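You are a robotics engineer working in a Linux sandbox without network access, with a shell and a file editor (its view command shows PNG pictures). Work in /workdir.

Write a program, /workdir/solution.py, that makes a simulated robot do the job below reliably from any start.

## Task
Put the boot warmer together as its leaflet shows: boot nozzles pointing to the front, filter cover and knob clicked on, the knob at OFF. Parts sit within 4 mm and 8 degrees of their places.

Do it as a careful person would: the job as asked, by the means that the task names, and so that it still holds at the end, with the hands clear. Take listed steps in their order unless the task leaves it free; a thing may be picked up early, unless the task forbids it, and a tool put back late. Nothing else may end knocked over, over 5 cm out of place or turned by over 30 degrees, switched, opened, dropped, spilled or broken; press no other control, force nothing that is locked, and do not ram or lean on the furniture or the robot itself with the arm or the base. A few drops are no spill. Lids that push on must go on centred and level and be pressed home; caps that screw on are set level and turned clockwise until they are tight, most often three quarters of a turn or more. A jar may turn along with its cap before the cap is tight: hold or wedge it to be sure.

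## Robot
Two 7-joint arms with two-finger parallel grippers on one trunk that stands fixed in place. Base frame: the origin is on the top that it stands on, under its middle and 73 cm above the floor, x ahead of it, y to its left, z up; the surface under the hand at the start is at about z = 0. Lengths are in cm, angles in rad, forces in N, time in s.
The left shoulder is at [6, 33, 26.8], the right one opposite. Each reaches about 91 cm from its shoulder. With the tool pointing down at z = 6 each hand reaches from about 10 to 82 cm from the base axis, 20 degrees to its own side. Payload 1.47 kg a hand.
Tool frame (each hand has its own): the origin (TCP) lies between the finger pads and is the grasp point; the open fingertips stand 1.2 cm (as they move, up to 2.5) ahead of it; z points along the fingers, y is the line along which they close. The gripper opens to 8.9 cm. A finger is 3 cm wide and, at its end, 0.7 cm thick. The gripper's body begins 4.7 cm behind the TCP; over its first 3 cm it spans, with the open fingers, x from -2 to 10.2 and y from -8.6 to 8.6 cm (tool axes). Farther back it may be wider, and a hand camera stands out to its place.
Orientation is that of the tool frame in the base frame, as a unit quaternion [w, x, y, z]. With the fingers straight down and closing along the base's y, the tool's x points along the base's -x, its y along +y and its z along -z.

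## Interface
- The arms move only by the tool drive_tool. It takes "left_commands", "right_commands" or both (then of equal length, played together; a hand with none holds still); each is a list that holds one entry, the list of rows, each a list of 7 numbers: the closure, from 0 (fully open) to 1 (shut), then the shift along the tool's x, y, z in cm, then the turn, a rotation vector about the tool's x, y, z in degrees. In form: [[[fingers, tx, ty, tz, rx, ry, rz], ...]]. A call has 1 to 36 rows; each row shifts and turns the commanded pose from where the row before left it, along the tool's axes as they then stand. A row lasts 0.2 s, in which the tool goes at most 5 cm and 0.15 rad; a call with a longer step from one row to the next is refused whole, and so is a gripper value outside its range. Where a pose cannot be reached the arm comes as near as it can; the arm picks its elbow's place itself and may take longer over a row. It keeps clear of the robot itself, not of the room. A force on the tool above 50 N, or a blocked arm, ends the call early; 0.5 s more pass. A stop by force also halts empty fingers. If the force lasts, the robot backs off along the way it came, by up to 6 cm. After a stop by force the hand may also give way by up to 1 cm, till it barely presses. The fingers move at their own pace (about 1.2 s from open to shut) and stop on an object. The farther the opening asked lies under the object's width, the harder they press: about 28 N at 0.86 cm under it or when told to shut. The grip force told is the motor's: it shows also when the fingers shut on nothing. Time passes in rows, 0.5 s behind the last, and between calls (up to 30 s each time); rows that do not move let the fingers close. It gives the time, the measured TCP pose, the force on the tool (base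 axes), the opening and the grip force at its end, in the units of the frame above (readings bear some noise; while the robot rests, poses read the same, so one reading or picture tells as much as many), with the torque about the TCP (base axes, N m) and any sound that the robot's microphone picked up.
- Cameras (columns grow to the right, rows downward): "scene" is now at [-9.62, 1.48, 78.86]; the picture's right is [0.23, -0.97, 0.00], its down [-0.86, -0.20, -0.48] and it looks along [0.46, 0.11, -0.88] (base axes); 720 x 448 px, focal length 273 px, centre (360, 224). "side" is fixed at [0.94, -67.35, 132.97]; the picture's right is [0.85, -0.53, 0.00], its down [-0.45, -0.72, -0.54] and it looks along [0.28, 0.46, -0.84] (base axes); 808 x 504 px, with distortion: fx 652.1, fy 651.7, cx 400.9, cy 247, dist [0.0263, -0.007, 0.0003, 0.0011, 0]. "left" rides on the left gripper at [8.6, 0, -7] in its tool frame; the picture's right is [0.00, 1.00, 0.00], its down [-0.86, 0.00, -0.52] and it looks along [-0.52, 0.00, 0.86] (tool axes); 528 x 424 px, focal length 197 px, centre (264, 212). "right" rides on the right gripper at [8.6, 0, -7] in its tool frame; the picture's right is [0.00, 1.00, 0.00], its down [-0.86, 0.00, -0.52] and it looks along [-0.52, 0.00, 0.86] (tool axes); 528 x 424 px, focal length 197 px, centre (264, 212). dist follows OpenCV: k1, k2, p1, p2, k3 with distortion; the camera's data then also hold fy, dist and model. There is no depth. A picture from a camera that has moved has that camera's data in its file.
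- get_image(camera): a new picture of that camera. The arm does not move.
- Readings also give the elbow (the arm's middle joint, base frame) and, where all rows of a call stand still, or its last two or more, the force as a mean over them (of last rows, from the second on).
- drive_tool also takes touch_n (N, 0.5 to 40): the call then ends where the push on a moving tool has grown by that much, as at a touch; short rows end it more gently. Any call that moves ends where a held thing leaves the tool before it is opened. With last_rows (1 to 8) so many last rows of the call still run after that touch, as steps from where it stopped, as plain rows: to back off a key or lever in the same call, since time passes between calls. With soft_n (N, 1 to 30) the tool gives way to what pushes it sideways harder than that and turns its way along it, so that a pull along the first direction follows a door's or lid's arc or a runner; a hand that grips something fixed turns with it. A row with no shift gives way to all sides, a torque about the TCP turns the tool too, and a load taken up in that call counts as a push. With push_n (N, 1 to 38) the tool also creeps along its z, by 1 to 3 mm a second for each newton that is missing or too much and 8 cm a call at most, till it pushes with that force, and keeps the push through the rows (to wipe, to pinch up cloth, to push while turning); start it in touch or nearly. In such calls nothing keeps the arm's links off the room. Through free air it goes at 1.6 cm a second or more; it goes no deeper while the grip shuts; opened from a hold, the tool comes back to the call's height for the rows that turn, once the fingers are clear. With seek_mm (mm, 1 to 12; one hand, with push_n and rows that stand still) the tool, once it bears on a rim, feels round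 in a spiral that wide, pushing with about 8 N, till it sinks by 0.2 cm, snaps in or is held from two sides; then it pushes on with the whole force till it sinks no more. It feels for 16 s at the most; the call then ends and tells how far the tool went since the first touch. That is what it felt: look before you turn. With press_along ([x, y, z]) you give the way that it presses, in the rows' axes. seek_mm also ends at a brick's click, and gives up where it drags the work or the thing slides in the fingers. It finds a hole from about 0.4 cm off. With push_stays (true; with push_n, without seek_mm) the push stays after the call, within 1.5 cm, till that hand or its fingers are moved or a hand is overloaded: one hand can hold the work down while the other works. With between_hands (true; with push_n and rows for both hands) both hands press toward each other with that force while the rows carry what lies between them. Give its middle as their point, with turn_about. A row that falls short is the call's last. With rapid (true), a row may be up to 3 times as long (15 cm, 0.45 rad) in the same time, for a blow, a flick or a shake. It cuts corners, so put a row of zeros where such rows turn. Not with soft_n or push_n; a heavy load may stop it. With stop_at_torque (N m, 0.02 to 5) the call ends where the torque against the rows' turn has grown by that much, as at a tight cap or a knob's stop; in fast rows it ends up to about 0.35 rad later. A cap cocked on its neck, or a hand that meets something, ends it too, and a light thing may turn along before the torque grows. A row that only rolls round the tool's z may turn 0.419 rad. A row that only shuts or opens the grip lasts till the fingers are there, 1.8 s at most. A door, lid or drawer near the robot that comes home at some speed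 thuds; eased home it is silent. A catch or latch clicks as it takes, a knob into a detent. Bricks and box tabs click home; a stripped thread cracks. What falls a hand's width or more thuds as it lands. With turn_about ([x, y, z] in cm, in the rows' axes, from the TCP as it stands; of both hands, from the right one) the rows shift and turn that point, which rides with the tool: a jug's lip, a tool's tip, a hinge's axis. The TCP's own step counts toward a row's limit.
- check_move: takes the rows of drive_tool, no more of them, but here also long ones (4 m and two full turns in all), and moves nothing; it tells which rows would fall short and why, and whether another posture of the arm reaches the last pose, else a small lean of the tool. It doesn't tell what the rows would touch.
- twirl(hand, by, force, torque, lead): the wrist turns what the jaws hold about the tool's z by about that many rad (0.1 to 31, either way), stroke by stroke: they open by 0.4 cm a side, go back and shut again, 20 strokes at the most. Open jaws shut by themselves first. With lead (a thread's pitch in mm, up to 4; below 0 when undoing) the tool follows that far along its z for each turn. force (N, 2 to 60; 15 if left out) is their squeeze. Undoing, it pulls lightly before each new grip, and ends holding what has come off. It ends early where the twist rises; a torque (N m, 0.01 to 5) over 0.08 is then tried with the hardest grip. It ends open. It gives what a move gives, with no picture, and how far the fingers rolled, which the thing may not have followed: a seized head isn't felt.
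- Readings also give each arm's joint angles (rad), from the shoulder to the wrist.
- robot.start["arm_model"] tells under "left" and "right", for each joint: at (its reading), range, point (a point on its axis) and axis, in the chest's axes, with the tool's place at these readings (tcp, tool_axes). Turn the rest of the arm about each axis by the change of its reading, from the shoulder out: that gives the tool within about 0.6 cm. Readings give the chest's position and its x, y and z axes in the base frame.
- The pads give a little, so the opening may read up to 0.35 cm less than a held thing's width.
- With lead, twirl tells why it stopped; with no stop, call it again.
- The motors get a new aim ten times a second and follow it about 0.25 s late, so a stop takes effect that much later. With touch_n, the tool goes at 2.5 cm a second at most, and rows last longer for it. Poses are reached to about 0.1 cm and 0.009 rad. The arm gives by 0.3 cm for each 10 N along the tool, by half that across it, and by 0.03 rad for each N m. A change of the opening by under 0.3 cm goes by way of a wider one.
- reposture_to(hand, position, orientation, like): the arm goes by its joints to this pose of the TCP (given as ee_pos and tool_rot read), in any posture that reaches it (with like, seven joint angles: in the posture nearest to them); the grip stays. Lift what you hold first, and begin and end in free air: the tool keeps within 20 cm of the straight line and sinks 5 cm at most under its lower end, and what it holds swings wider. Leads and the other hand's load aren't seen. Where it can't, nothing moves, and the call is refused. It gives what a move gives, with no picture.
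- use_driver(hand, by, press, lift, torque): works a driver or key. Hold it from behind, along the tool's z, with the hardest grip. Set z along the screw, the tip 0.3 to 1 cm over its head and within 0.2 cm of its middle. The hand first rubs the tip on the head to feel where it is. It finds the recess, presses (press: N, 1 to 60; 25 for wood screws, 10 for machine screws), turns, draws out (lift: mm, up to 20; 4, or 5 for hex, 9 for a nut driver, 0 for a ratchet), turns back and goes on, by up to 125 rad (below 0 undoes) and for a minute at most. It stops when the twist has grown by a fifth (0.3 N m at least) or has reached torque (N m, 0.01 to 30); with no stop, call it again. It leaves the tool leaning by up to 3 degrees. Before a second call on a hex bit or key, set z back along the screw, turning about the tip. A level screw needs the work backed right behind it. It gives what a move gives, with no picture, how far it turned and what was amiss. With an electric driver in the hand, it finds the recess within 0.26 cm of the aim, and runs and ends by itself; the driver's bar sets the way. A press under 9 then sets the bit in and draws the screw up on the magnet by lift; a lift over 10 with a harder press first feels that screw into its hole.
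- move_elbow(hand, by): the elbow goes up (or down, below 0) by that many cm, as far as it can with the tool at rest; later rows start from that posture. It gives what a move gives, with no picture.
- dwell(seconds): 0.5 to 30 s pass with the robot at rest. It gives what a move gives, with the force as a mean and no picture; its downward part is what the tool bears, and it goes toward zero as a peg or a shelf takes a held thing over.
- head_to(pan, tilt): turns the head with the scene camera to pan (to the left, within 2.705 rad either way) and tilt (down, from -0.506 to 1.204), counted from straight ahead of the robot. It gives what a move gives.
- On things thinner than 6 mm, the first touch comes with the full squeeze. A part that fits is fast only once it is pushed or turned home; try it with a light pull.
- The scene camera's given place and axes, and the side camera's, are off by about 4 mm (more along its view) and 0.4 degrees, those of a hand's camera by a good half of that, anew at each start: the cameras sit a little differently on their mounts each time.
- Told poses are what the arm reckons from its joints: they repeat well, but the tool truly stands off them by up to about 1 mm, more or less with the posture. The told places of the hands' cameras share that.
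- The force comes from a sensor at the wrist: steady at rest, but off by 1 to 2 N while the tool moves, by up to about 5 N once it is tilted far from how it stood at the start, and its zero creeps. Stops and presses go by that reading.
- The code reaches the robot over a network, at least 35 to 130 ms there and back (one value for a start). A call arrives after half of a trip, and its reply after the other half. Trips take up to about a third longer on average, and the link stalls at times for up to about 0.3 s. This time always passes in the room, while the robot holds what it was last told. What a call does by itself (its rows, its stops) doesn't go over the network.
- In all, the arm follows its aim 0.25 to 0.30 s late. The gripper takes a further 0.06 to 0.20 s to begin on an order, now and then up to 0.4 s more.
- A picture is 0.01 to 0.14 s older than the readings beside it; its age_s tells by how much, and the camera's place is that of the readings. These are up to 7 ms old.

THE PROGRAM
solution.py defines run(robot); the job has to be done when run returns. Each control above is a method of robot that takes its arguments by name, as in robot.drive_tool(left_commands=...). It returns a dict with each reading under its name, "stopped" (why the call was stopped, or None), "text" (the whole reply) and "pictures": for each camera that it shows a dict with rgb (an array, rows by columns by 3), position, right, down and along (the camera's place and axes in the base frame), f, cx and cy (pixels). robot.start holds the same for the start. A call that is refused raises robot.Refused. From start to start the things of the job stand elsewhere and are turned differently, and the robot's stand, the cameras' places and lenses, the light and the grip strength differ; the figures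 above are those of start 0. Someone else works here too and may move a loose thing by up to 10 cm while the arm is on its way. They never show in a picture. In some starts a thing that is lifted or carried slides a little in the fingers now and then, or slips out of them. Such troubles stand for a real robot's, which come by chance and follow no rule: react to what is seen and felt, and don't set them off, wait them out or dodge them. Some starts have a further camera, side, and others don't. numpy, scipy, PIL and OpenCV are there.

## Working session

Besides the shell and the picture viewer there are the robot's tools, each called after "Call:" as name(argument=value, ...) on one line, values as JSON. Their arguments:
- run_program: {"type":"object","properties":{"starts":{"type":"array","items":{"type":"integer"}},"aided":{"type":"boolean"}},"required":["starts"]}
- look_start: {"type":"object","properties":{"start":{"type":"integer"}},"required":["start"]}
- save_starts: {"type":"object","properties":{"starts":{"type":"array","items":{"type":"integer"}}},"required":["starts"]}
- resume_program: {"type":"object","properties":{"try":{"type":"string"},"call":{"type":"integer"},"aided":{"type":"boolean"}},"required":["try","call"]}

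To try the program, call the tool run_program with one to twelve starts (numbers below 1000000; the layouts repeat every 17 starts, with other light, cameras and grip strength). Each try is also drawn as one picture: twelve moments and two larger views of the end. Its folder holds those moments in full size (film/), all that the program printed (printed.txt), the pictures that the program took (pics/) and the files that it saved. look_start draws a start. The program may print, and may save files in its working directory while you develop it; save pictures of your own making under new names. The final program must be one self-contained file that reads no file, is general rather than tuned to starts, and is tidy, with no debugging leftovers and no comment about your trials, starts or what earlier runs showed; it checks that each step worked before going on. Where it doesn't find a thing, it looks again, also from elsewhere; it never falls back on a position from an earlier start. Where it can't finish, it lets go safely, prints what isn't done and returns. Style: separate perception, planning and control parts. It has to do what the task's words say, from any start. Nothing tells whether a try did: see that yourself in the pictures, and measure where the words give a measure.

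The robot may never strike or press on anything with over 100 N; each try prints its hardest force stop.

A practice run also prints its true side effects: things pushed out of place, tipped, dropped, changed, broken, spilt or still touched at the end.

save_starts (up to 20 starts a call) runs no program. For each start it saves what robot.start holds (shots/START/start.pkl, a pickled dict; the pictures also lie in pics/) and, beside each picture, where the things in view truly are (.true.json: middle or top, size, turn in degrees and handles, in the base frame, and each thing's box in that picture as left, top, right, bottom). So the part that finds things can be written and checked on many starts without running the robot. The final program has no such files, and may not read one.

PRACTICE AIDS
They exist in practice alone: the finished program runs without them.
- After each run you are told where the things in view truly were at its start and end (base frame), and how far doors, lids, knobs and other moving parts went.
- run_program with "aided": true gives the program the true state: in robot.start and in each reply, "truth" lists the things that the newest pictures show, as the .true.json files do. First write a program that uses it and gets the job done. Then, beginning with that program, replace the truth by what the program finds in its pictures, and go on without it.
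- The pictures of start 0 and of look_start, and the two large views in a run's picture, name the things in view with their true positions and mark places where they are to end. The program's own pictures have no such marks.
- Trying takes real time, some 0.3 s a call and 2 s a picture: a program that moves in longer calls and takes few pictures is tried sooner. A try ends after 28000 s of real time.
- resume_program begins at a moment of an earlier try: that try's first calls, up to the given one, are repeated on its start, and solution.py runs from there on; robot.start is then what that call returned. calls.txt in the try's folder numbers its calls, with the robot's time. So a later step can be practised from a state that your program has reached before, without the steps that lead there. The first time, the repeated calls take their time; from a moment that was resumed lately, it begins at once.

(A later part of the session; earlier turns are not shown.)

```bash
cd /workdir; cat src/s00_geometry.py src/s10_models.py src/s15_arm.py
```

```text
"""Puts the boot warmer together in the order of its leaflet.

The file has five parts: geometry and models, perception, planning, control, and the job itself.
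Lengths are in cm and forces in N. A pose is a 4 x 4 matrix in the robot's base frame.
"""
import contextlib
import itertools
from collections import Counter
from dataclasses import dataclass, field, replace
from functools import cache, cached_property

import cv2
import numpy as np
from scipy import ndimage
from scipy.spatial import ConvexHull
from scipy.spatial.transform import Rotation

# ======================================================================================
# Geometry
# ======================================================================================

X, Y, Z = np.eye(3)
HANDS = ("left", "right")


def pose(rotation=None, position=(0, 0, 0)):
    T = np.eye(4)
    if rotation is not None:
        T[:3, :3] = rotation
    T[:3, 3] = position
    return T


def shift(x=0.0, y=0.0, z=0.0):
    return pose(None, (x, y, z))


def turn(axis, degrees):
    return pose(Rotation.from_rotvec(np.asarray(axis, float) * np.radians(degrees)).as_matrix())


def inverse(T):
    return pose(T[:3, :3].T, -T[:3, :3].T @ T[:3, 3])


def apply(T, points):
    return np.asarray(points, float) @ T[:3, :3].T + T[:3, 3]


def unit(v):
    return v / (np.linalg.norm(v, axis=-1, keepdims=True) + 1e-12)


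def heading(direction):
    return np.degrees(np.arctan2(direction[1], direction[0]))


def rotation_vector(R):
    return Rotation.from_matrix(R).as_rotvec()


def nudge(T, twist, pivot):
    """T moved by twist[:3] and turned by the rotation vector twist[3:] about the pivot."""
    R = Rotation.from_rotvec(twist[3:]).as_matrix()
    return pose(R, pivot + twist[:3] - R @ pivot) @ T


def twist_between(A, B, point=(0, 0, 0)):
    """The twist that takes pose A to pose B, measured at a point that rides with them."""
    return np.r_[apply(B, point) - apply(A, point), rotation_vector(B[:3, :3] @ A[:3, :3].T)]


def separation(A, B, point=(0, 0, 0)):
    """How far two poses lie apart, in cm and degrees."""
    twist = twist_between(A, B, point)
    return np.linalg.norm(twist[:3]), np.degrees(np.linalg.norm(twist[3:]))


def between(A, B, share):
    return nudge(A, share * twist_between(A, B), A[:3, 3])


def aligned(T, direction, target, pivot):
    """T turned about a point of its own by the least angle that lays one of its directions on the target."""
    now = T[:3, :3] @ direction
    axis = np.cross(now, target)
    angle = np.arctan2(np.linalg.norm(axis), now @ target)
    return nudge(T, np.r_[0, 0, 0, unit(axis) * angle], apply(T, pivot))


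DOWN = turn(Y, 180)


class Boxes:
    """Oriented boxes, for tests of distance and of the line of sight."""

    def __init__(self, poses=(), halves=()):
        self.poses = np.array(poses, float).reshape(-1, 4, 4)
        self.halves = np.array(halves, float).reshape(-1, 3)

    @classmethod
    def spanning(cls, *spans):
        """Boxes along the axes, each given as (x0, x1, y0, y1, z0, z1)."""
        spans = np.array(spans, float).reshape(-1, 3, 2)
        return cls([pose(None, s.mean(1)) for s in spans], np.abs(spans[:, :, 1] - spans[:, :, 0]) / 2)

    def __add__(self, other):
        return Boxes(np.concatenate([self.poses, other.poses]), np.concatenate([self.halves, other.halves]))

    def __len__(self):
        return len(self.halves)

    def __getitem__(self, which):
        return Boxes(self.poses[which], self.halves[which])

    def at(self, T):
        return Boxes(T @ self.poses, self.halves)

    def grown(self, by):
        return Boxes(self.poses, np.maximum(self.halves + by, 0.01))

    def _local(self, points):
        return (points[None] - self.poses[:, None, :3, 3]) @ self.poses[:, :3, :3]

    def distances(self, points):
        """Signed distances, boxes by points."""
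        over = np.abs(self._local(points)) - self.halves[:, None]
        outside = np.maximum(over, 0)
        return np.sqrt(np.einsum("bpk,bpk->bp", outside, outside)) + np.minimum(over.max(2), 0)

    def distance(self, points):
        """The signed distance from each point to the nearest box."""
        return self.distances(points).min(0) if len(self) else np.full(len(points), np.inf)

    def near(self, point, radius):
        return self[self.distances(np.asarray(point, float)[None])[:, 0] < radius]

    def hide(self, eye, points):
        """Which points are hidden from the eye."""
        return self.depth(eye, points - eye) < 1

    def depth(self, eye, rays):
        """After how many of its own lengths each ray from the eye meets a box."""
        depth = np.full(len(rays), np.inf)
        if not len(rays):
            return depth
        directions = unit(rays)
        offsets = self.poses[:, :3, 3] - eye
        spread = np.linalg.norm(self.halves, axis=1) / np.linalg.norm(offsets, axis=1)
        widest = np.where(spread < 1, np.sqrt(np.maximum(1 - spread ** 2, 0)), -1)
        box, ray = np.nonzero(unit(offsets) @ directions.T >= widest[:, None])
        origins = np.einsum("bk,bkj->bj", -offsets, self.poses[:, :3, :3])[box]
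        local = np.einsum("pk,pkj->pj", rays[ray], self.poses[box, :3, :3]) + 1e-12
        a, b = (-self.halves[box] - origins) / local, (self.halves[box] - origins) / local
        enter, leave = np.minimum(a, b).max(1), np.maximum(a, b).min(1)
        hit = (enter < leave) & (enter > 0)
        np.minimum.at(depth, ray[hit], enter[hit])
        return depth

    def corners(self):
        signs = np.array(list(itertools.product((-1, 1), repeat=3)))
        return (signs * self.halves[:, None]) @ self.poses[:, :3, :3].transpose(0, 2, 1) + self.poses[:, None, :3, 3]

    def surface(self, spacing):
        """Points spread over the faces."""
        points = []
        for T, half in zip(self.poses, self.halves):
            ticks = [np.linspace(-1, 1, int(np.ceil(2 * h / spacing)) + 1) for h in half]
            grid = np.stack(np.meshgrid(*ticks), -1).reshape(-1, 3)
            points.append(apply(T, grid[np.abs(grid).max(1) > 0.999] * half))
        return np.concatenate(points)

    def gaps(self, frames, others, limit):
        """How far these boxes, carried to each frame, stay from each of the others, up to a limit."""
        gaps = np.full((len(frames), len(others)), float(limit))
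        if not len(self) or not gaps.size:
            return gaps
        poses = frames[:, None] @ self.poses
        rough = others.distances(poses[..., :3, 3].reshape(-1, 3)).reshape(len(others), len(frames), len(self))
        k, n, m = np.nonzero(rough - np.linalg.norm(self.halves, axis=1) < limit)
        A, B = poses[n, m], others.poses[k]
        R = A[:, :3, :3].transpose(0, 2, 1) @ B[:, :3, :3]
        offset = (B[:, None, :3, 3] - A[:, None, :3, 3]) @ A[:, :3, :3]
        theirs = R.transpose(0, 2, 1)
        across = np.cross(np.eye(3)[None, :, None], theirs[:, None]).reshape(-1, 9, 3) + 1e-6 * X
        axes = np.concatenate([np.broadcast_to(np.eye(3), R.shape), theirs, unit(across)], 1)
        apart = (np.abs((axes * offset).sum(2)) - (np.abs(axes) * self.halves[m, None]).sum(2)
                 - (np.abs(axes @ R) * others.halves[k, None]).sum(2))
        np.minimum.at(gaps, (n, k), apart.max(1))
        return gaps

    def clearance(self, frames, others, limit=4.0):
        """How far these boxes, carried to each frame, stay from the nearest of the others."""
        chunks = np.array_split(frames, len(frames) // 100 + 1)
        return np.concatenate([self.gaps(chunk, others, limit).min(1, initial=limit) for chunk in chunks])


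class Shape:
    """A skin over a stack of rounded rectangles, with dark patches on it.

    A ring is (z, half length in x, half length in y, corner radius, offset in x). The rings listed in
    creases show as lines from inside the outline too. A patch is (middle, half side u, half side v),
    and faces along u x v.
    """

    def __init__(self, rings, creases=(), patches=(), steps=3):
        loops = [self._ring(steps, *ring) for ring in rings]
        n = len(loops[0])
        self.vertices = np.concatenate(loops + [[loops[0].mean(0), loops[-1].mean(0)]])
        last, faces = n * (len(loops) - 1), []
        for i in range(n):
            j = (i + 1) % n
            faces += [(last + n, j, i), (last + n + 1, last + i, last + j)]
            for k in range(0, last, n):
                faces += [(k + i, k + j, k + n + j), (k + i, k + n + j, k + n + i)]
        self.faces = np.array(faces)
        a, b, c = self.vertices[self.faces].transpose(1, 0, 2)
        self.normals = unit(np.cross(b - a, c - a))
        sides = {}
        for f, face in enumerate(faces):
            for i, j in zip(face, face[1:] + face[:1]):
                sides.setdefault((min(i, j), max(i, j)), [0, 0])[i > j] = f
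        edges, pairs = np.array(list(sides)), np.array(list(sides.values()))
        ends, normals = self.vertices[edges], self.normals[pairs]
        bend = np.einsum("ij,ij->i", np.cross(normals[:, 0], normals[:, 1]), unit(ends[:, 1] - ends[:, 0]))
        is_crease = (edges[:, 0] // n == edges[:, 1] // n) & np.isin(edges[:, 0] // n, creases)
        shown = (bend > 1e-3) | is_crease
        self.edges, self.edge_normals, self.is_crease = ends[shown], normals[shown], is_crease[shown]
        outlines = [np.array(m) + np.array([[-1, -1], [1, -1], [1, 1], [-1, 1]]) @ np.array([u, v], float)
                    for m, u, v in patches]
        self.marks = np.array([(o[i], o[(i + 1) % 4]) for o in outlines for i in range(4)]).reshape(-1, 2, 3)
        self.mark_normals = np.array([unit(np.cross(u, v)) for _, u, v in patches for _ in range(4)]).reshape(-1, 3)
        self.middle = (self.vertices.min(0) + self.vertices.max(0)) / 2

    def hides(self, eye, points):
        """Which of its own points the shape hides from the eye."""
        corners = self.vertices[self.faces] - eye
        front = np.einsum("ij,ij->i", self.normals, corners[:, 0]) < 0
        corners, normals, rays = corners[front], self.normals[front], points - eye
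        covered = rays @ normals.T - np.einsum("ij,ij->i", normals, corners[:, 0]) < -0.03
        for k in range(3):
            covered &= rays @ np.cross(corners[:, k], corners[:, k - 1]).T > 0
        return covered.any(1)

    @staticmethod
    def _ring(steps, z, a, b, r, offset=0.0):
        angles = np.radians(np.linspace(0, 90, steps))
        points = []
        for k, (sx, sy) in enumerate(((1, 1), (-1, 1), (-1, -1), (1, -1))):
            for t in angles + k * np.pi / 2:
                points.append((offset + sx * (a - r + 1e-3) + r * np.cos(t), sy * (b - r + 1e-3) + r * np.sin(t), z))
        return np.array(points)


# ======================================================================================
# Models: the parts, the base, the things around them, and the hand
# ======================================================================================

PLUG = 2.2  # length of every square plug
BASE_TOP = 7.0
BOARD_TOP = 1.2


@dataclass(eq=False)
class Kind:
    """A kind of part. Its frame has the origin at the foot, and the base's axes once it is fitted.

    A grip is (closing axis, width, drawback, points of the part that may lie between the pads, the best first).
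    """
    name: str
    colour: str
    shape: Shape
    boxes: Boxes
    symmetries: list
    grips: list
    mass_centre: tuple
    skin: np.ndarray = field(init=False)
    rests: list = field(init=False)

    def __post_init__(self):
        self.skin = self.boxes.grown(-0.15).surface(0.9)
        self.rests = self._resting_poses()

    def nearest_twin(self, T, reference):
        """Of the poses that look like T, the one turned least from the reference."""
        return max((T @ S for S in self.symmetries), key=lambda twin: np.sum(twin[:3, :3] * reference[:3, :3]))

    def _resting_poses(self):
        """The poses in which the part can lie on level ground, its middle over the origin."""
        vertices, rests = self.shape.vertices, []
        hull = ConvexHull(vertices)
        planes = hull.equations[np.unique(hull.equations.round(2), axis=0, return_index=True)[1]]
        for plane in sorted(planes, key=lambda p: p[2]):
            down = plane[:3]
            T = turn(X, 180) if down[2] > 0.999 else aligned(pose(), down, -Z, (0, 0, 0))
            foot = apply(T, vertices[vertices @ down + plane[3] > -0.06])[:, :2]
            margin = -(ConvexHull(foot, qhull_options="QJ").equations @ [*apply(T, self.mass_centre)[:2], 1]).max()
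            known = any((R @ S)[2, :3] @ -down > 0.95 for R in rests for S in self.symmetries)
            if margin > 0.15 and not known:
                x, y, _ = apply(T, self.shape.middle)
                rests.append(shift(-x, -y, -apply(T, vertices)[:, 2].min()) @ T)
        return rests


def row_of(count, pitch, along, middle, u, v):
    return [(np.array(middle) + along * pitch * (i - (count - 1) / 2), u, v) for i in range(count)]


def plug_rings(half):
    return [(0, half - 0.08, half - 0.08, 0.12), (0.15, half, half, 0.12), (PLUG, half, half, 0.12)]


def spins(count):
    return [turn(Z, 360 * k / count) for k in range(count)]


def tube(name, colour, half, plug, length):
    mouth = plug + 0.08
    shape = Shape(plug_rings(plug) + [(PLUG, half, half, 0.36), (length, half, half, 0.36),
                                      (length, mouth, mouth, 0.05), (length - PLUG, mouth, mouth, 0.05)],
                  creases=(3, 4, 5))
    points = [(0, 0, length - depth) for depth in (2.4, 1.5, 3.6, 4.8, 6.0, 7.0)]
    return Kind(name, colour, shape,
                Boxes.spanning((-half, half, -half, half, PLUG, length), (-plug, plug, -plug, plug, 0, PLUG)),
                spins(4), [(X, 2 * half, 0, points), (Y, 2 * half, 0, points)], (0, 0, length / 2))


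BOOT_TUBE = tube("boot tube", "grey", 2.1, 1.69, 10.8)
GLOVE_TUBE = tube("glove tube", "teal", 1.5, 1.1, 9.6)
PADDLE = Kind(
    "glove paddle", "teal",
    Shape(plug_rings(1.1) + [(PLUG, 1.5, 1.5, 0.3), (2.75, 1.5, 1.5, 0.3), (4.8, 0.9, 2.6, 0.85),
                             (8.0, 0.9, 2.6, 0.85), (9.0, 0.8, 2.1, 0.75), (9.5, 0.52, 1.07, 0.45)],
          creases=(3,), steps=4,
          patches=[p for s in (1, -1) for p in row_of(4, 0.8, Z, (s * 0.91, 0, 6.4), (0, s * 1.4, 0), (0, 0, 0.16))]),
    Boxes.spanning((-0.9, 0.9, -2.6, 2.6, 4.2, 8.7), (-0.8, 0.8, -1.8, 1.8, 8.7, 9.5),
                   (-1.4, 1.4, -1.7, 1.7, PLUG, 4.2), (-1.1, 1.1, -1.1, 1.1, 0, PLUG)),
    spins(2),
    [(X, 1.8, 0, [(0, 0, 6.6), (0, 0, 7.6)]), (Y, 5.2, 1, [(0, 0, 6.4), (0, 0, 7.2), (0, 0, 5.6)]),
     (X, 2.2, 3, [(0, 0, 0.6)]), (Y, 2.2, 3, [(0, 0, 0.6)])],
    (0, 0, 4.9))
NOZZLE = Kind(
    "boot nozzle", "orange",
    Shape(plug_rings(1.69) + [(PLUG, 2.1, 2.1, 0.3), (3.46, 2.1, 2.1, 0.3), (4.6, 4.46, 2.3, 2.2, -1.6),
                              (5.72, 4.7, 2.3, 2.25, -1.95), (6.52, 4.44, 2.06, 2.0, -1.78),
                              (7.0, 3.3, 1.22, 1.1, -1.83)],
          creases=(3,), steps=5, patches=row_of(5, 1.1, X, (-1.84, 0, 7.01), (0.2, 0, 0), (0, 0.7, 0))),
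    Boxes.spanning((-5.2, 2.0, -2.3, 2.3, 4.1, 7.0), (-6.6, 2.8, -1.5, 1.5, 4.4, 6.7),
                   (-2.1, 2.1, -2.1, 2.1, PLUG, 4.1), (-1.7, 1.7, -1.7, 1.7, 0, PLUG)),
    spins(1),
    [(Y, 4.6, 0, [(-0.5, 0, 4.7), (-0.5, 0, 5.4), (-1.8, 0, 5.2), (-3.0, 0, 5.2)]), (Z, 7.0, 2, [(-0.3, 0, 3.5)])],
    (-1.0, 0, 4.1))
FILTER = Kind(
    "air filter", "white",
    Shape([(0, 0.7, 3.3, 0.07), (5, 0.7, 3.3, 0.07)], creases=(0, 1),
          patches=[p for s in (1, -1) for p in row_of(7, 0.8, Y, (s * 0.71, 0, 2.5), (0, s * 0.28, 0), (0, 0, 1.9))]),
    Boxes.spanning((-0.7, 0.7, -3.3, 3.3, 0, 5)),
    spins(2) + [shift(z=5) @ turn(axis, 180) for axis in (X, Y)],
    [(X, 1.4, 0, [(0, y, z) for y in (0, 1.5, -1.5) for z in (4.65, 0.35)] + [(0, y, 2.5) for y in (2.3, -2.3)]),
     (Y, 6.6, 1, [(0, 0, z) for z in (4.4, 0.6, 3.5, 1.5, 2.5)]), (Z, 5.0, 1, [(0, y, 2.5) for y in (0, 2, -2)])],
    (0, 0, 2.5))
COVER = Kind(
    "filter cover", "orange",
    Shape([(1.9, 1.12, 3.8, 0.02), (0, 1.12, 3.8, 0.02), (0, 1.5, 4.1, 0.28), (2.0, 1.5, 4.1, 0.28),
           (2.2, 1.3, 3.9, 0.15)],
          creases=(1, 2), patches=row_of(7, 0.9, Y, (0, 0, 2.21), (0.8, 0, 0), (0, 0.2, 0))),
    Boxes.spanning((-1.5, 1.5, -4.1, 4.1, 0, 2.2)),
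    spins(2),
    [(X, 3.0, 0, [(0, y, 1.2) for y in (0, 1.5, -1.5, 3, -3)]), (Y, 8.2, 2, [(0, 0, 1.2)]),
     (Z, 2.2, 1, [(0, y, 1.1) for y in (0, 3, -3)])],
    (0, 0, 1.3))
KNOB = Kind(
    "timer knob", "white",
    Shape([(z, r, r, r) for z, r in ((1.2, 0.4), (0, 0.4), (0, 1.7), (0.4, 1.7), (0.42, 1.44), (1.9, 1.44))],
          creases=(1, 4, 5), steps=5),
    Boxes([turn(Z, a) @ shift(z=0.95) for a in (0, 45, 90, 135)], [(1.45, 0.6, 0.95)] * 4),
    spins(24),
    [(turn(Z, a)[:3, 0], 3.1, 0, [(0, 0, 1.05)]) for a in range(0, 180, 15)],
    (0, 0, 0.9))
TROUGH = Kind(
    "drip trough", "grey",
    Shape([(0, 2.17, 8.97, 0.4), (2.4, 2.2, 9.0, 0.4), (2.4, 1.93, 8.73, 0.2), (0.3, 1.9, 8.7, 0.2)],
          creases=(1, 2, 3)),
    Boxes.spanning((-2.2, 2.2, -9, 9, 0, 2.4)),
    spins(2),
    [(X, 4.4, 0, [(0, y, z) for y in (0, 2, -2, 4, -4, 6.5, -6.5) for z in (1.85, 1.2)]),
     (Z, 2.4, 1, [(0, y, 1.2) for y in (0, 4, -4)])],
    (0, 0, 1.0))
STOCK = [(NOZZLE, 2), (COVER, 1), (PADDLE, 2), (GLOVE_TUBE, 2), (FILTER, 1), (KNOB, 1), (TROUGH, 1), (BOOT_TUBE, 4)]

# The base's frame lies under its middle: x toward its back, y to the left as seen from its front.
BOOT_SOCKETS = [(6.6, 5.2), (6.6, -5.2)]
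GLOVE_SOCKETS = [(1.0, 12.2), (1.0, -12.2)]
FILTER_SLOT, KNOB_PIN, TROUGH_RECESS = (-0.5, 4.2), (-0.5, -5.2), (-6.8, 0.0)
BASE = Shape([(0, 10, 15, 1.2), (BASE_TOP, 10, 15, 1.2)], creases=(1,), steps=4,
             patches=[((*at, BASE_TOP), (a, 0, 0), (0, b, 0)) for at, a, b in
                      [(s, 1.74, 1.74) for s in BOOT_SOCKETS] + [(s, 1.14, 1.14) for s in GLOVE_SOCKETS]
                      + [(TROUGH_RECESS, 2.29, 9.09)]])
BASE_BOXES = Boxes.spanning((-10, 10, -15, 15, 0, BASE_TOP))
BASE_FITTINGS = Boxes.spanning((-1.6, 0.6, 0.5, 7.9, 7, 7.4), (-0.9, -0.1, -5.6, -4.8, 7, 8.1))


@dataclass(eq=False)
class Place:
    """Where a part ends, in the base's frame. It slides the last stretch down into or over what holds it."""
    name: str
    kind: Kind
    pose: np.ndarray
    slide: float = PLUG
    below: "Place" = None
    clicks: bool = False

    @property
    def turns(self):
        """The ways round in which the part is right: the knob has its pointer to show OFF."""
        return [pose()] if self.kind is KNOB else self.kind.symmetries


def plugged_into_base(name, kind, sockets):
    return [Place(f"{side} {name}", kind, shift(*at, BASE_TOP - PLUG)) for side, at in zip(HANDS, sockets)]


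def plugged_into_tubes(name, kind, tubes):
    return [Place(f"{side} {name}", kind, tube.pose @ shift(z=tube.kind.shape.vertices[:, 2].max() - PLUG), below=tube)
            for side, tube in zip(HANDS, tubes)]


LOWER_TUBES = plugged_into_base("lower boot tube", BOOT_TUBE, BOOT_SOCKETS)
UPPER_TUBES = plugged_into_tubes("upper boot tube", BOOT_TUBE, LOWER_TUBES)
GLOVE_TUBES = plugged_into_base("glove tube", GLOVE_TUBE, GLOVE_SOCKETS)
PLACES = [  # in the leaflet's order
    Place("air filter", FILTER, shift(*FILTER_SLOT, BASE_TOP - 3.45), slide=3.85),
    Place("filter cover", COVER, shift(*FILTER_SLOT, BASE_TOP), slide=1.55, clicks=True),
    Place("knob", KNOB, shift(*KNOB_PIN, BASE_TOP), slide=1.1, clicks=True),
    Place("drip trough", TROUGH, shift(*TROUGH_RECESS, BASE_TOP - 1.0), slide=1.0),
    *LOWER_TUBES,
    *UPPER_TUBES,
    *plugged_into_tubes("boot nozzle", NOZZLE, UPPER_TUBES),
    *GLOVE_TUBES,
    *plugged_into_tubes("glove paddle", PADDLE, GLOVE_TUBES),
]

BOARD = Shape([(0, 16.5, 44, 0.05), (BOARD_TOP, 16.5, 44, 0.05)])
BOARD_BOXES = Boxes.spanning((-16.5, 16.5, -44, 44, 0, BOARD_TOP))
CRADLES = Boxes([shift(x, side * y, 2.0) for side in (1, -1) for x, y in ((1.1, 22.5), (1.1, 30.5), (2.1, 39.0))],
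                [(half, half, 0.8) for _ in range(2) for half in (1.7, 1.7, 2.3)])

# The leaflet is a panel that leans back on a stand. Its frame lies under the panel's lower edge.
LEAFLET_PANEL = shift(z=0.6) @ turn(Y, 30)
LEAFLET = Shape([(0, 0.1, 21, 0.02), (30, 0.1, 21, 0.02)], creases=(1,))
LEAFLET_BOXES = (Boxes.spanning((-0.1, 0.5, -21, 21, 0, 30)).at(LEAFLET_PANEL)
                 + Boxes.spanning((0, 19.3, -21, 21, 0, 0.6), (6, 19.3, -19, 19, 0, 9), (12, 19.3, -19, 19, 9, 20)))

# The robot's own fixed parts: the columns of the arms and the camera mast between them.
COLUMNS = Boxes([shift(6, y, z) @ turn(Z, a) for y in (33, -33) for z in (13, 0.6) for a in (0, 45, 90, 135)],
                [half for _ in range(2) for half in [(4.9, 2.1, 13)] * 4 + [(6.3, 2.6, 0.6)] * 4])
MAST = (Boxes.spanning((-5, 5, -5, 5, 0, 6), (-12, 6, -4, 4, 6, 13))
        + Boxes.spanning((-2, 2, -2, 2, 0, 75)).at(shift(z=12) @ turn(Y, -14)))

OPEN_GAP = 8.89
CAMERA_MOUNT = pose(Rotation.from_matrix(np.array([[0, 1, 0], [-0.8557, 0, -0.5175], [-0.5175, 0, 0.8557]]).T)
                    .as_matrix(), (8.6, 0, -7))


def fingertip(gap):
    """How far the fingertips stand ahead of the TCP; the fingers swing on links 5.5 cm long."""
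    return np.sqrt(5.5 ** 2 - (gap / 2 - 0.9) ** 2) - 3.0


def finger_boxes(gap):
    tip, g = fingertip(gap), gap / 2
    steps = [(1.6, 0.75, 0.7, 0), (1.6, 1.25, 3.6, 0.7), (1.5, 2.4, 5.0, 3.6), (1.5, 3.7, 7.0, 5.0)]
    return Boxes.spanning(*[(-half, half, s * g, s * (g + thick), tip - a, tip - b)
                            for s in (1, -1) for half, thick, a, b in steps])


def palm_boxes(gap):
    wide = max(gap / 2 + 3.9, 5.0)
    return (Boxes.spanning((-1.5, 1.5, -wide, wide, -9.5, -4.7), (-2.1, 2.1, -4, 4, -7.7, -4.7),
                           (-3.2, 3.2, -5, 5, -11, -7.7), (-3.9, 3.9, -4.3, 4.3, -15, -11))
            + Boxes.spanning((-1.5, 1.5, -1.5, 1.5, -3.3, -0.1)).at(CAMERA_MOUNT)
            + Boxes.spanning((-0.6, 0.6, -0.6, 0.6, 0, 9)).at(shift(9, 0, -9) @ turn(Y, -135)))


def hand_boxes(gap):
    return finger_boxes(gap) + palm_boxes(gap)



class Arm:
    """The kinematics of one arm, worked out for many postures at a time."""

    LEVER = 30.0  # cm that weigh as much as one radian

    def __init__(self, model, chest):
        self.zero = np.array(model["at"], float)
        self.low, self.high = np.array(model["range"], float).T
        self.points = apply(chest, model["point"])
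        self.axes = unit(np.array(model["axis"]) @ chest[:3, :3].T)
        self.tool = chest @ pose(Rotation.from_matrix(np.array(model["tool_axes"]).T).as_matrix(), model["tcp"])
        self.shoulder = self.points[1]
        _, shoulder, crook, elbow, wrist, _, flange = self.points
        back = self.axes[4] * np.sign(self.axes[4] @ (elbow - wrist))
        self.housing = Boxes([shift(*shoulder) @ turn(Z, a) for a in range(0, 180, 30)], [(9.6, 2.6, 6.5)] * 6)
        balls = [(1, (shoulder + crook) / 2, 8.0), (2, crook, 7.0), (2, elbow, 9.0),
                 (3, wrist + 27 * back, 7.0), (3, wrist + 18 * back, 6.5), (4, wrist + 9 * back, 7.5), (4, wrist, 7.5),
                 (5, flange - 9 * self.tool[:3, 2], 5.5), (5, flange - 3 * self.tool[:3, 2], 4.8)]
        self.ball_links, self.ball_centres, self.ball_radii = (np.array(column) for column in zip(*balls))

    def _motions(self, q):
        """How each link has moved from the model's posture."""
        R = Rotation.from_rotvec(((q - self.zero)[..., None] * self.axes).reshape(-1, 3)).as_matrix()
        M = np.tile(np.eye(4), (len(q), 7, 1, 1))
        M[..., :3, :3] = R.reshape(-1, 7, 3, 3)
        M[..., :3, 3] = self.points - np.einsum("njab,jb->nja", M[..., :3, :3], self.points)
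        for j in range(1, 7):
            M[:, j] = M[:, j - 1] @ M[:, j]
        return M

    def tools(self, q):
        return self._motions(np.atleast_2d(q))[:, 6] @ self.tool

    def balls(self, q):
        """The centres of the balls that wrap the links."""
        M = self._motions(np.atleast_2d(q))[:, self.ball_links]
        return np.einsum("njab,jb->nja", M[..., :3, :3], self.ball_centres) + M[..., :3, 3]

    def boxes(self, q):
        """Boxes over the links, from the wrist back, and over the shoulder's housing."""
        cubes = Boxes([shift(*c) for c in self.balls(q)[0]], np.repeat(0.85 * self.ball_radii[:, None], 3, 1))
        return cubes[::-1] + self.housing

    def _jacobians(self, q):
        M = self._motions(q)
        tools = M[:, 6] @ self.tool
        axes = np.einsum("njab,jb->nja", M[..., :3, :3], self.axes)
        levers = tools[:, None, :3, 3] - np.einsum("njab,jb->nja", M[..., :3, :3], self.points) - M[..., :3, 3]
        return tools, np.concatenate([np.cross(axes, levers) / self.LEVER, axes], 2).transpose(0, 2, 1)

    def follow(self, targets, seeds):
        """The postures next to the seeds that reach the targets, and which of them do. The third joint rests."""
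        q = np.array(np.broadcast_to(seeds, (len(targets), 7)))
        miss = np.ones(len(q))
        for _ in range(40):
            busy = np.nonzero(miss > 3e-4)[0]
            if not len(busy):
                break
            tools, J = self._jacobians(q[busy])
            J[:, :, 2] = 0
            error = np.c_[(targets[busy, :3, 3] - tools[:, :3, 3]) / self.LEVER,
                          rotation_vector(targets[busy, :3, :3] @ tools[:, :3, :3].transpose(0, 2, 1))]
            miss[busy] = np.linalg.norm(error, axis=1)
            JT = J.transpose(0, 2, 1)
            step = (JT @ np.linalg.solve(J @ JT + 1e-3 * np.eye(6), error[..., None]))[..., 0]
            q[busy] += step * np.minimum(1, 0.6 / (np.abs(step).max(1, keepdims=True) + 1e-9))
        return q, (miss < 2e-3) & self._within(q)

    def _within(self, q):
        return ((q > self.low + 0.08) & (q < self.high - 0.08)).all(1)

    def solve(self, targets):
        """The easiest elbow-up posture for each target, and its strain: infinite where there is none."""
        best, least = np.zeros((len(targets), 7)), np.full(len(targets), np.inf)
        wrists = targets[:, :3, 3] - 25 * targets[:, :3, 2] - self.shoulder
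        for roll in (0.0, 1.3, -1.3):
            todo = np.nonzero(least > 0.6)[0]
            if not len(todo):
                break
            seeds = np.tile([0, 0, 0, 1.3, roll, 1.3, 0], (len(todo), 1))
            seeds[:, 0] = self.axes[0, 2] * np.arctan2(wrists[todo, 1], wrists[todo, 0])
            turned = self.tools(seeds)[:, :3, :3].transpose(0, 2, 1) @ targets[todo, :3, :3]
            seeds[:, 6] = (self.axes[6] @ self.tool[:3, 2]
                           * np.arctan2(turned[:, 1, 0] - turned[:, 0, 1], turned[:, 0, 0] + turned[:, 1, 1]))
            q, _ = self.follow(targets[todo], seeds)
            q[:, 4::2] = (q[:, 4::2] + np.pi) % (2 * np.pi) - np.pi
            q, reached = self.follow(targets[todo], np.clip(q, self.low, self.high))
            strain = np.where(reached, self.strain(q), np.inf)
            better = strain < least[todo]
            best[todo[better]], least[todo[better]] = q[better], strain[better]
        return best, least

    def strain(self, q):
        """Grows near the joints' stops, near singular postures and with a twisted forearm."""
        room = np.minimum(q - self.low, self.high - q)
        agility = np.linalg.svd(self._jacobians(q)[1], compute_uv=False)[:, -1]
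        return ((np.maximum(1 - room / 0.5, 0) ** 2).sum(1) * 2 + np.maximum(1 - agility / 0.25, 0) ** 2 * 4
                + 0.12 * q[:, 4] ** 2 + 0.02 * q[:, 6] ** 2)
```

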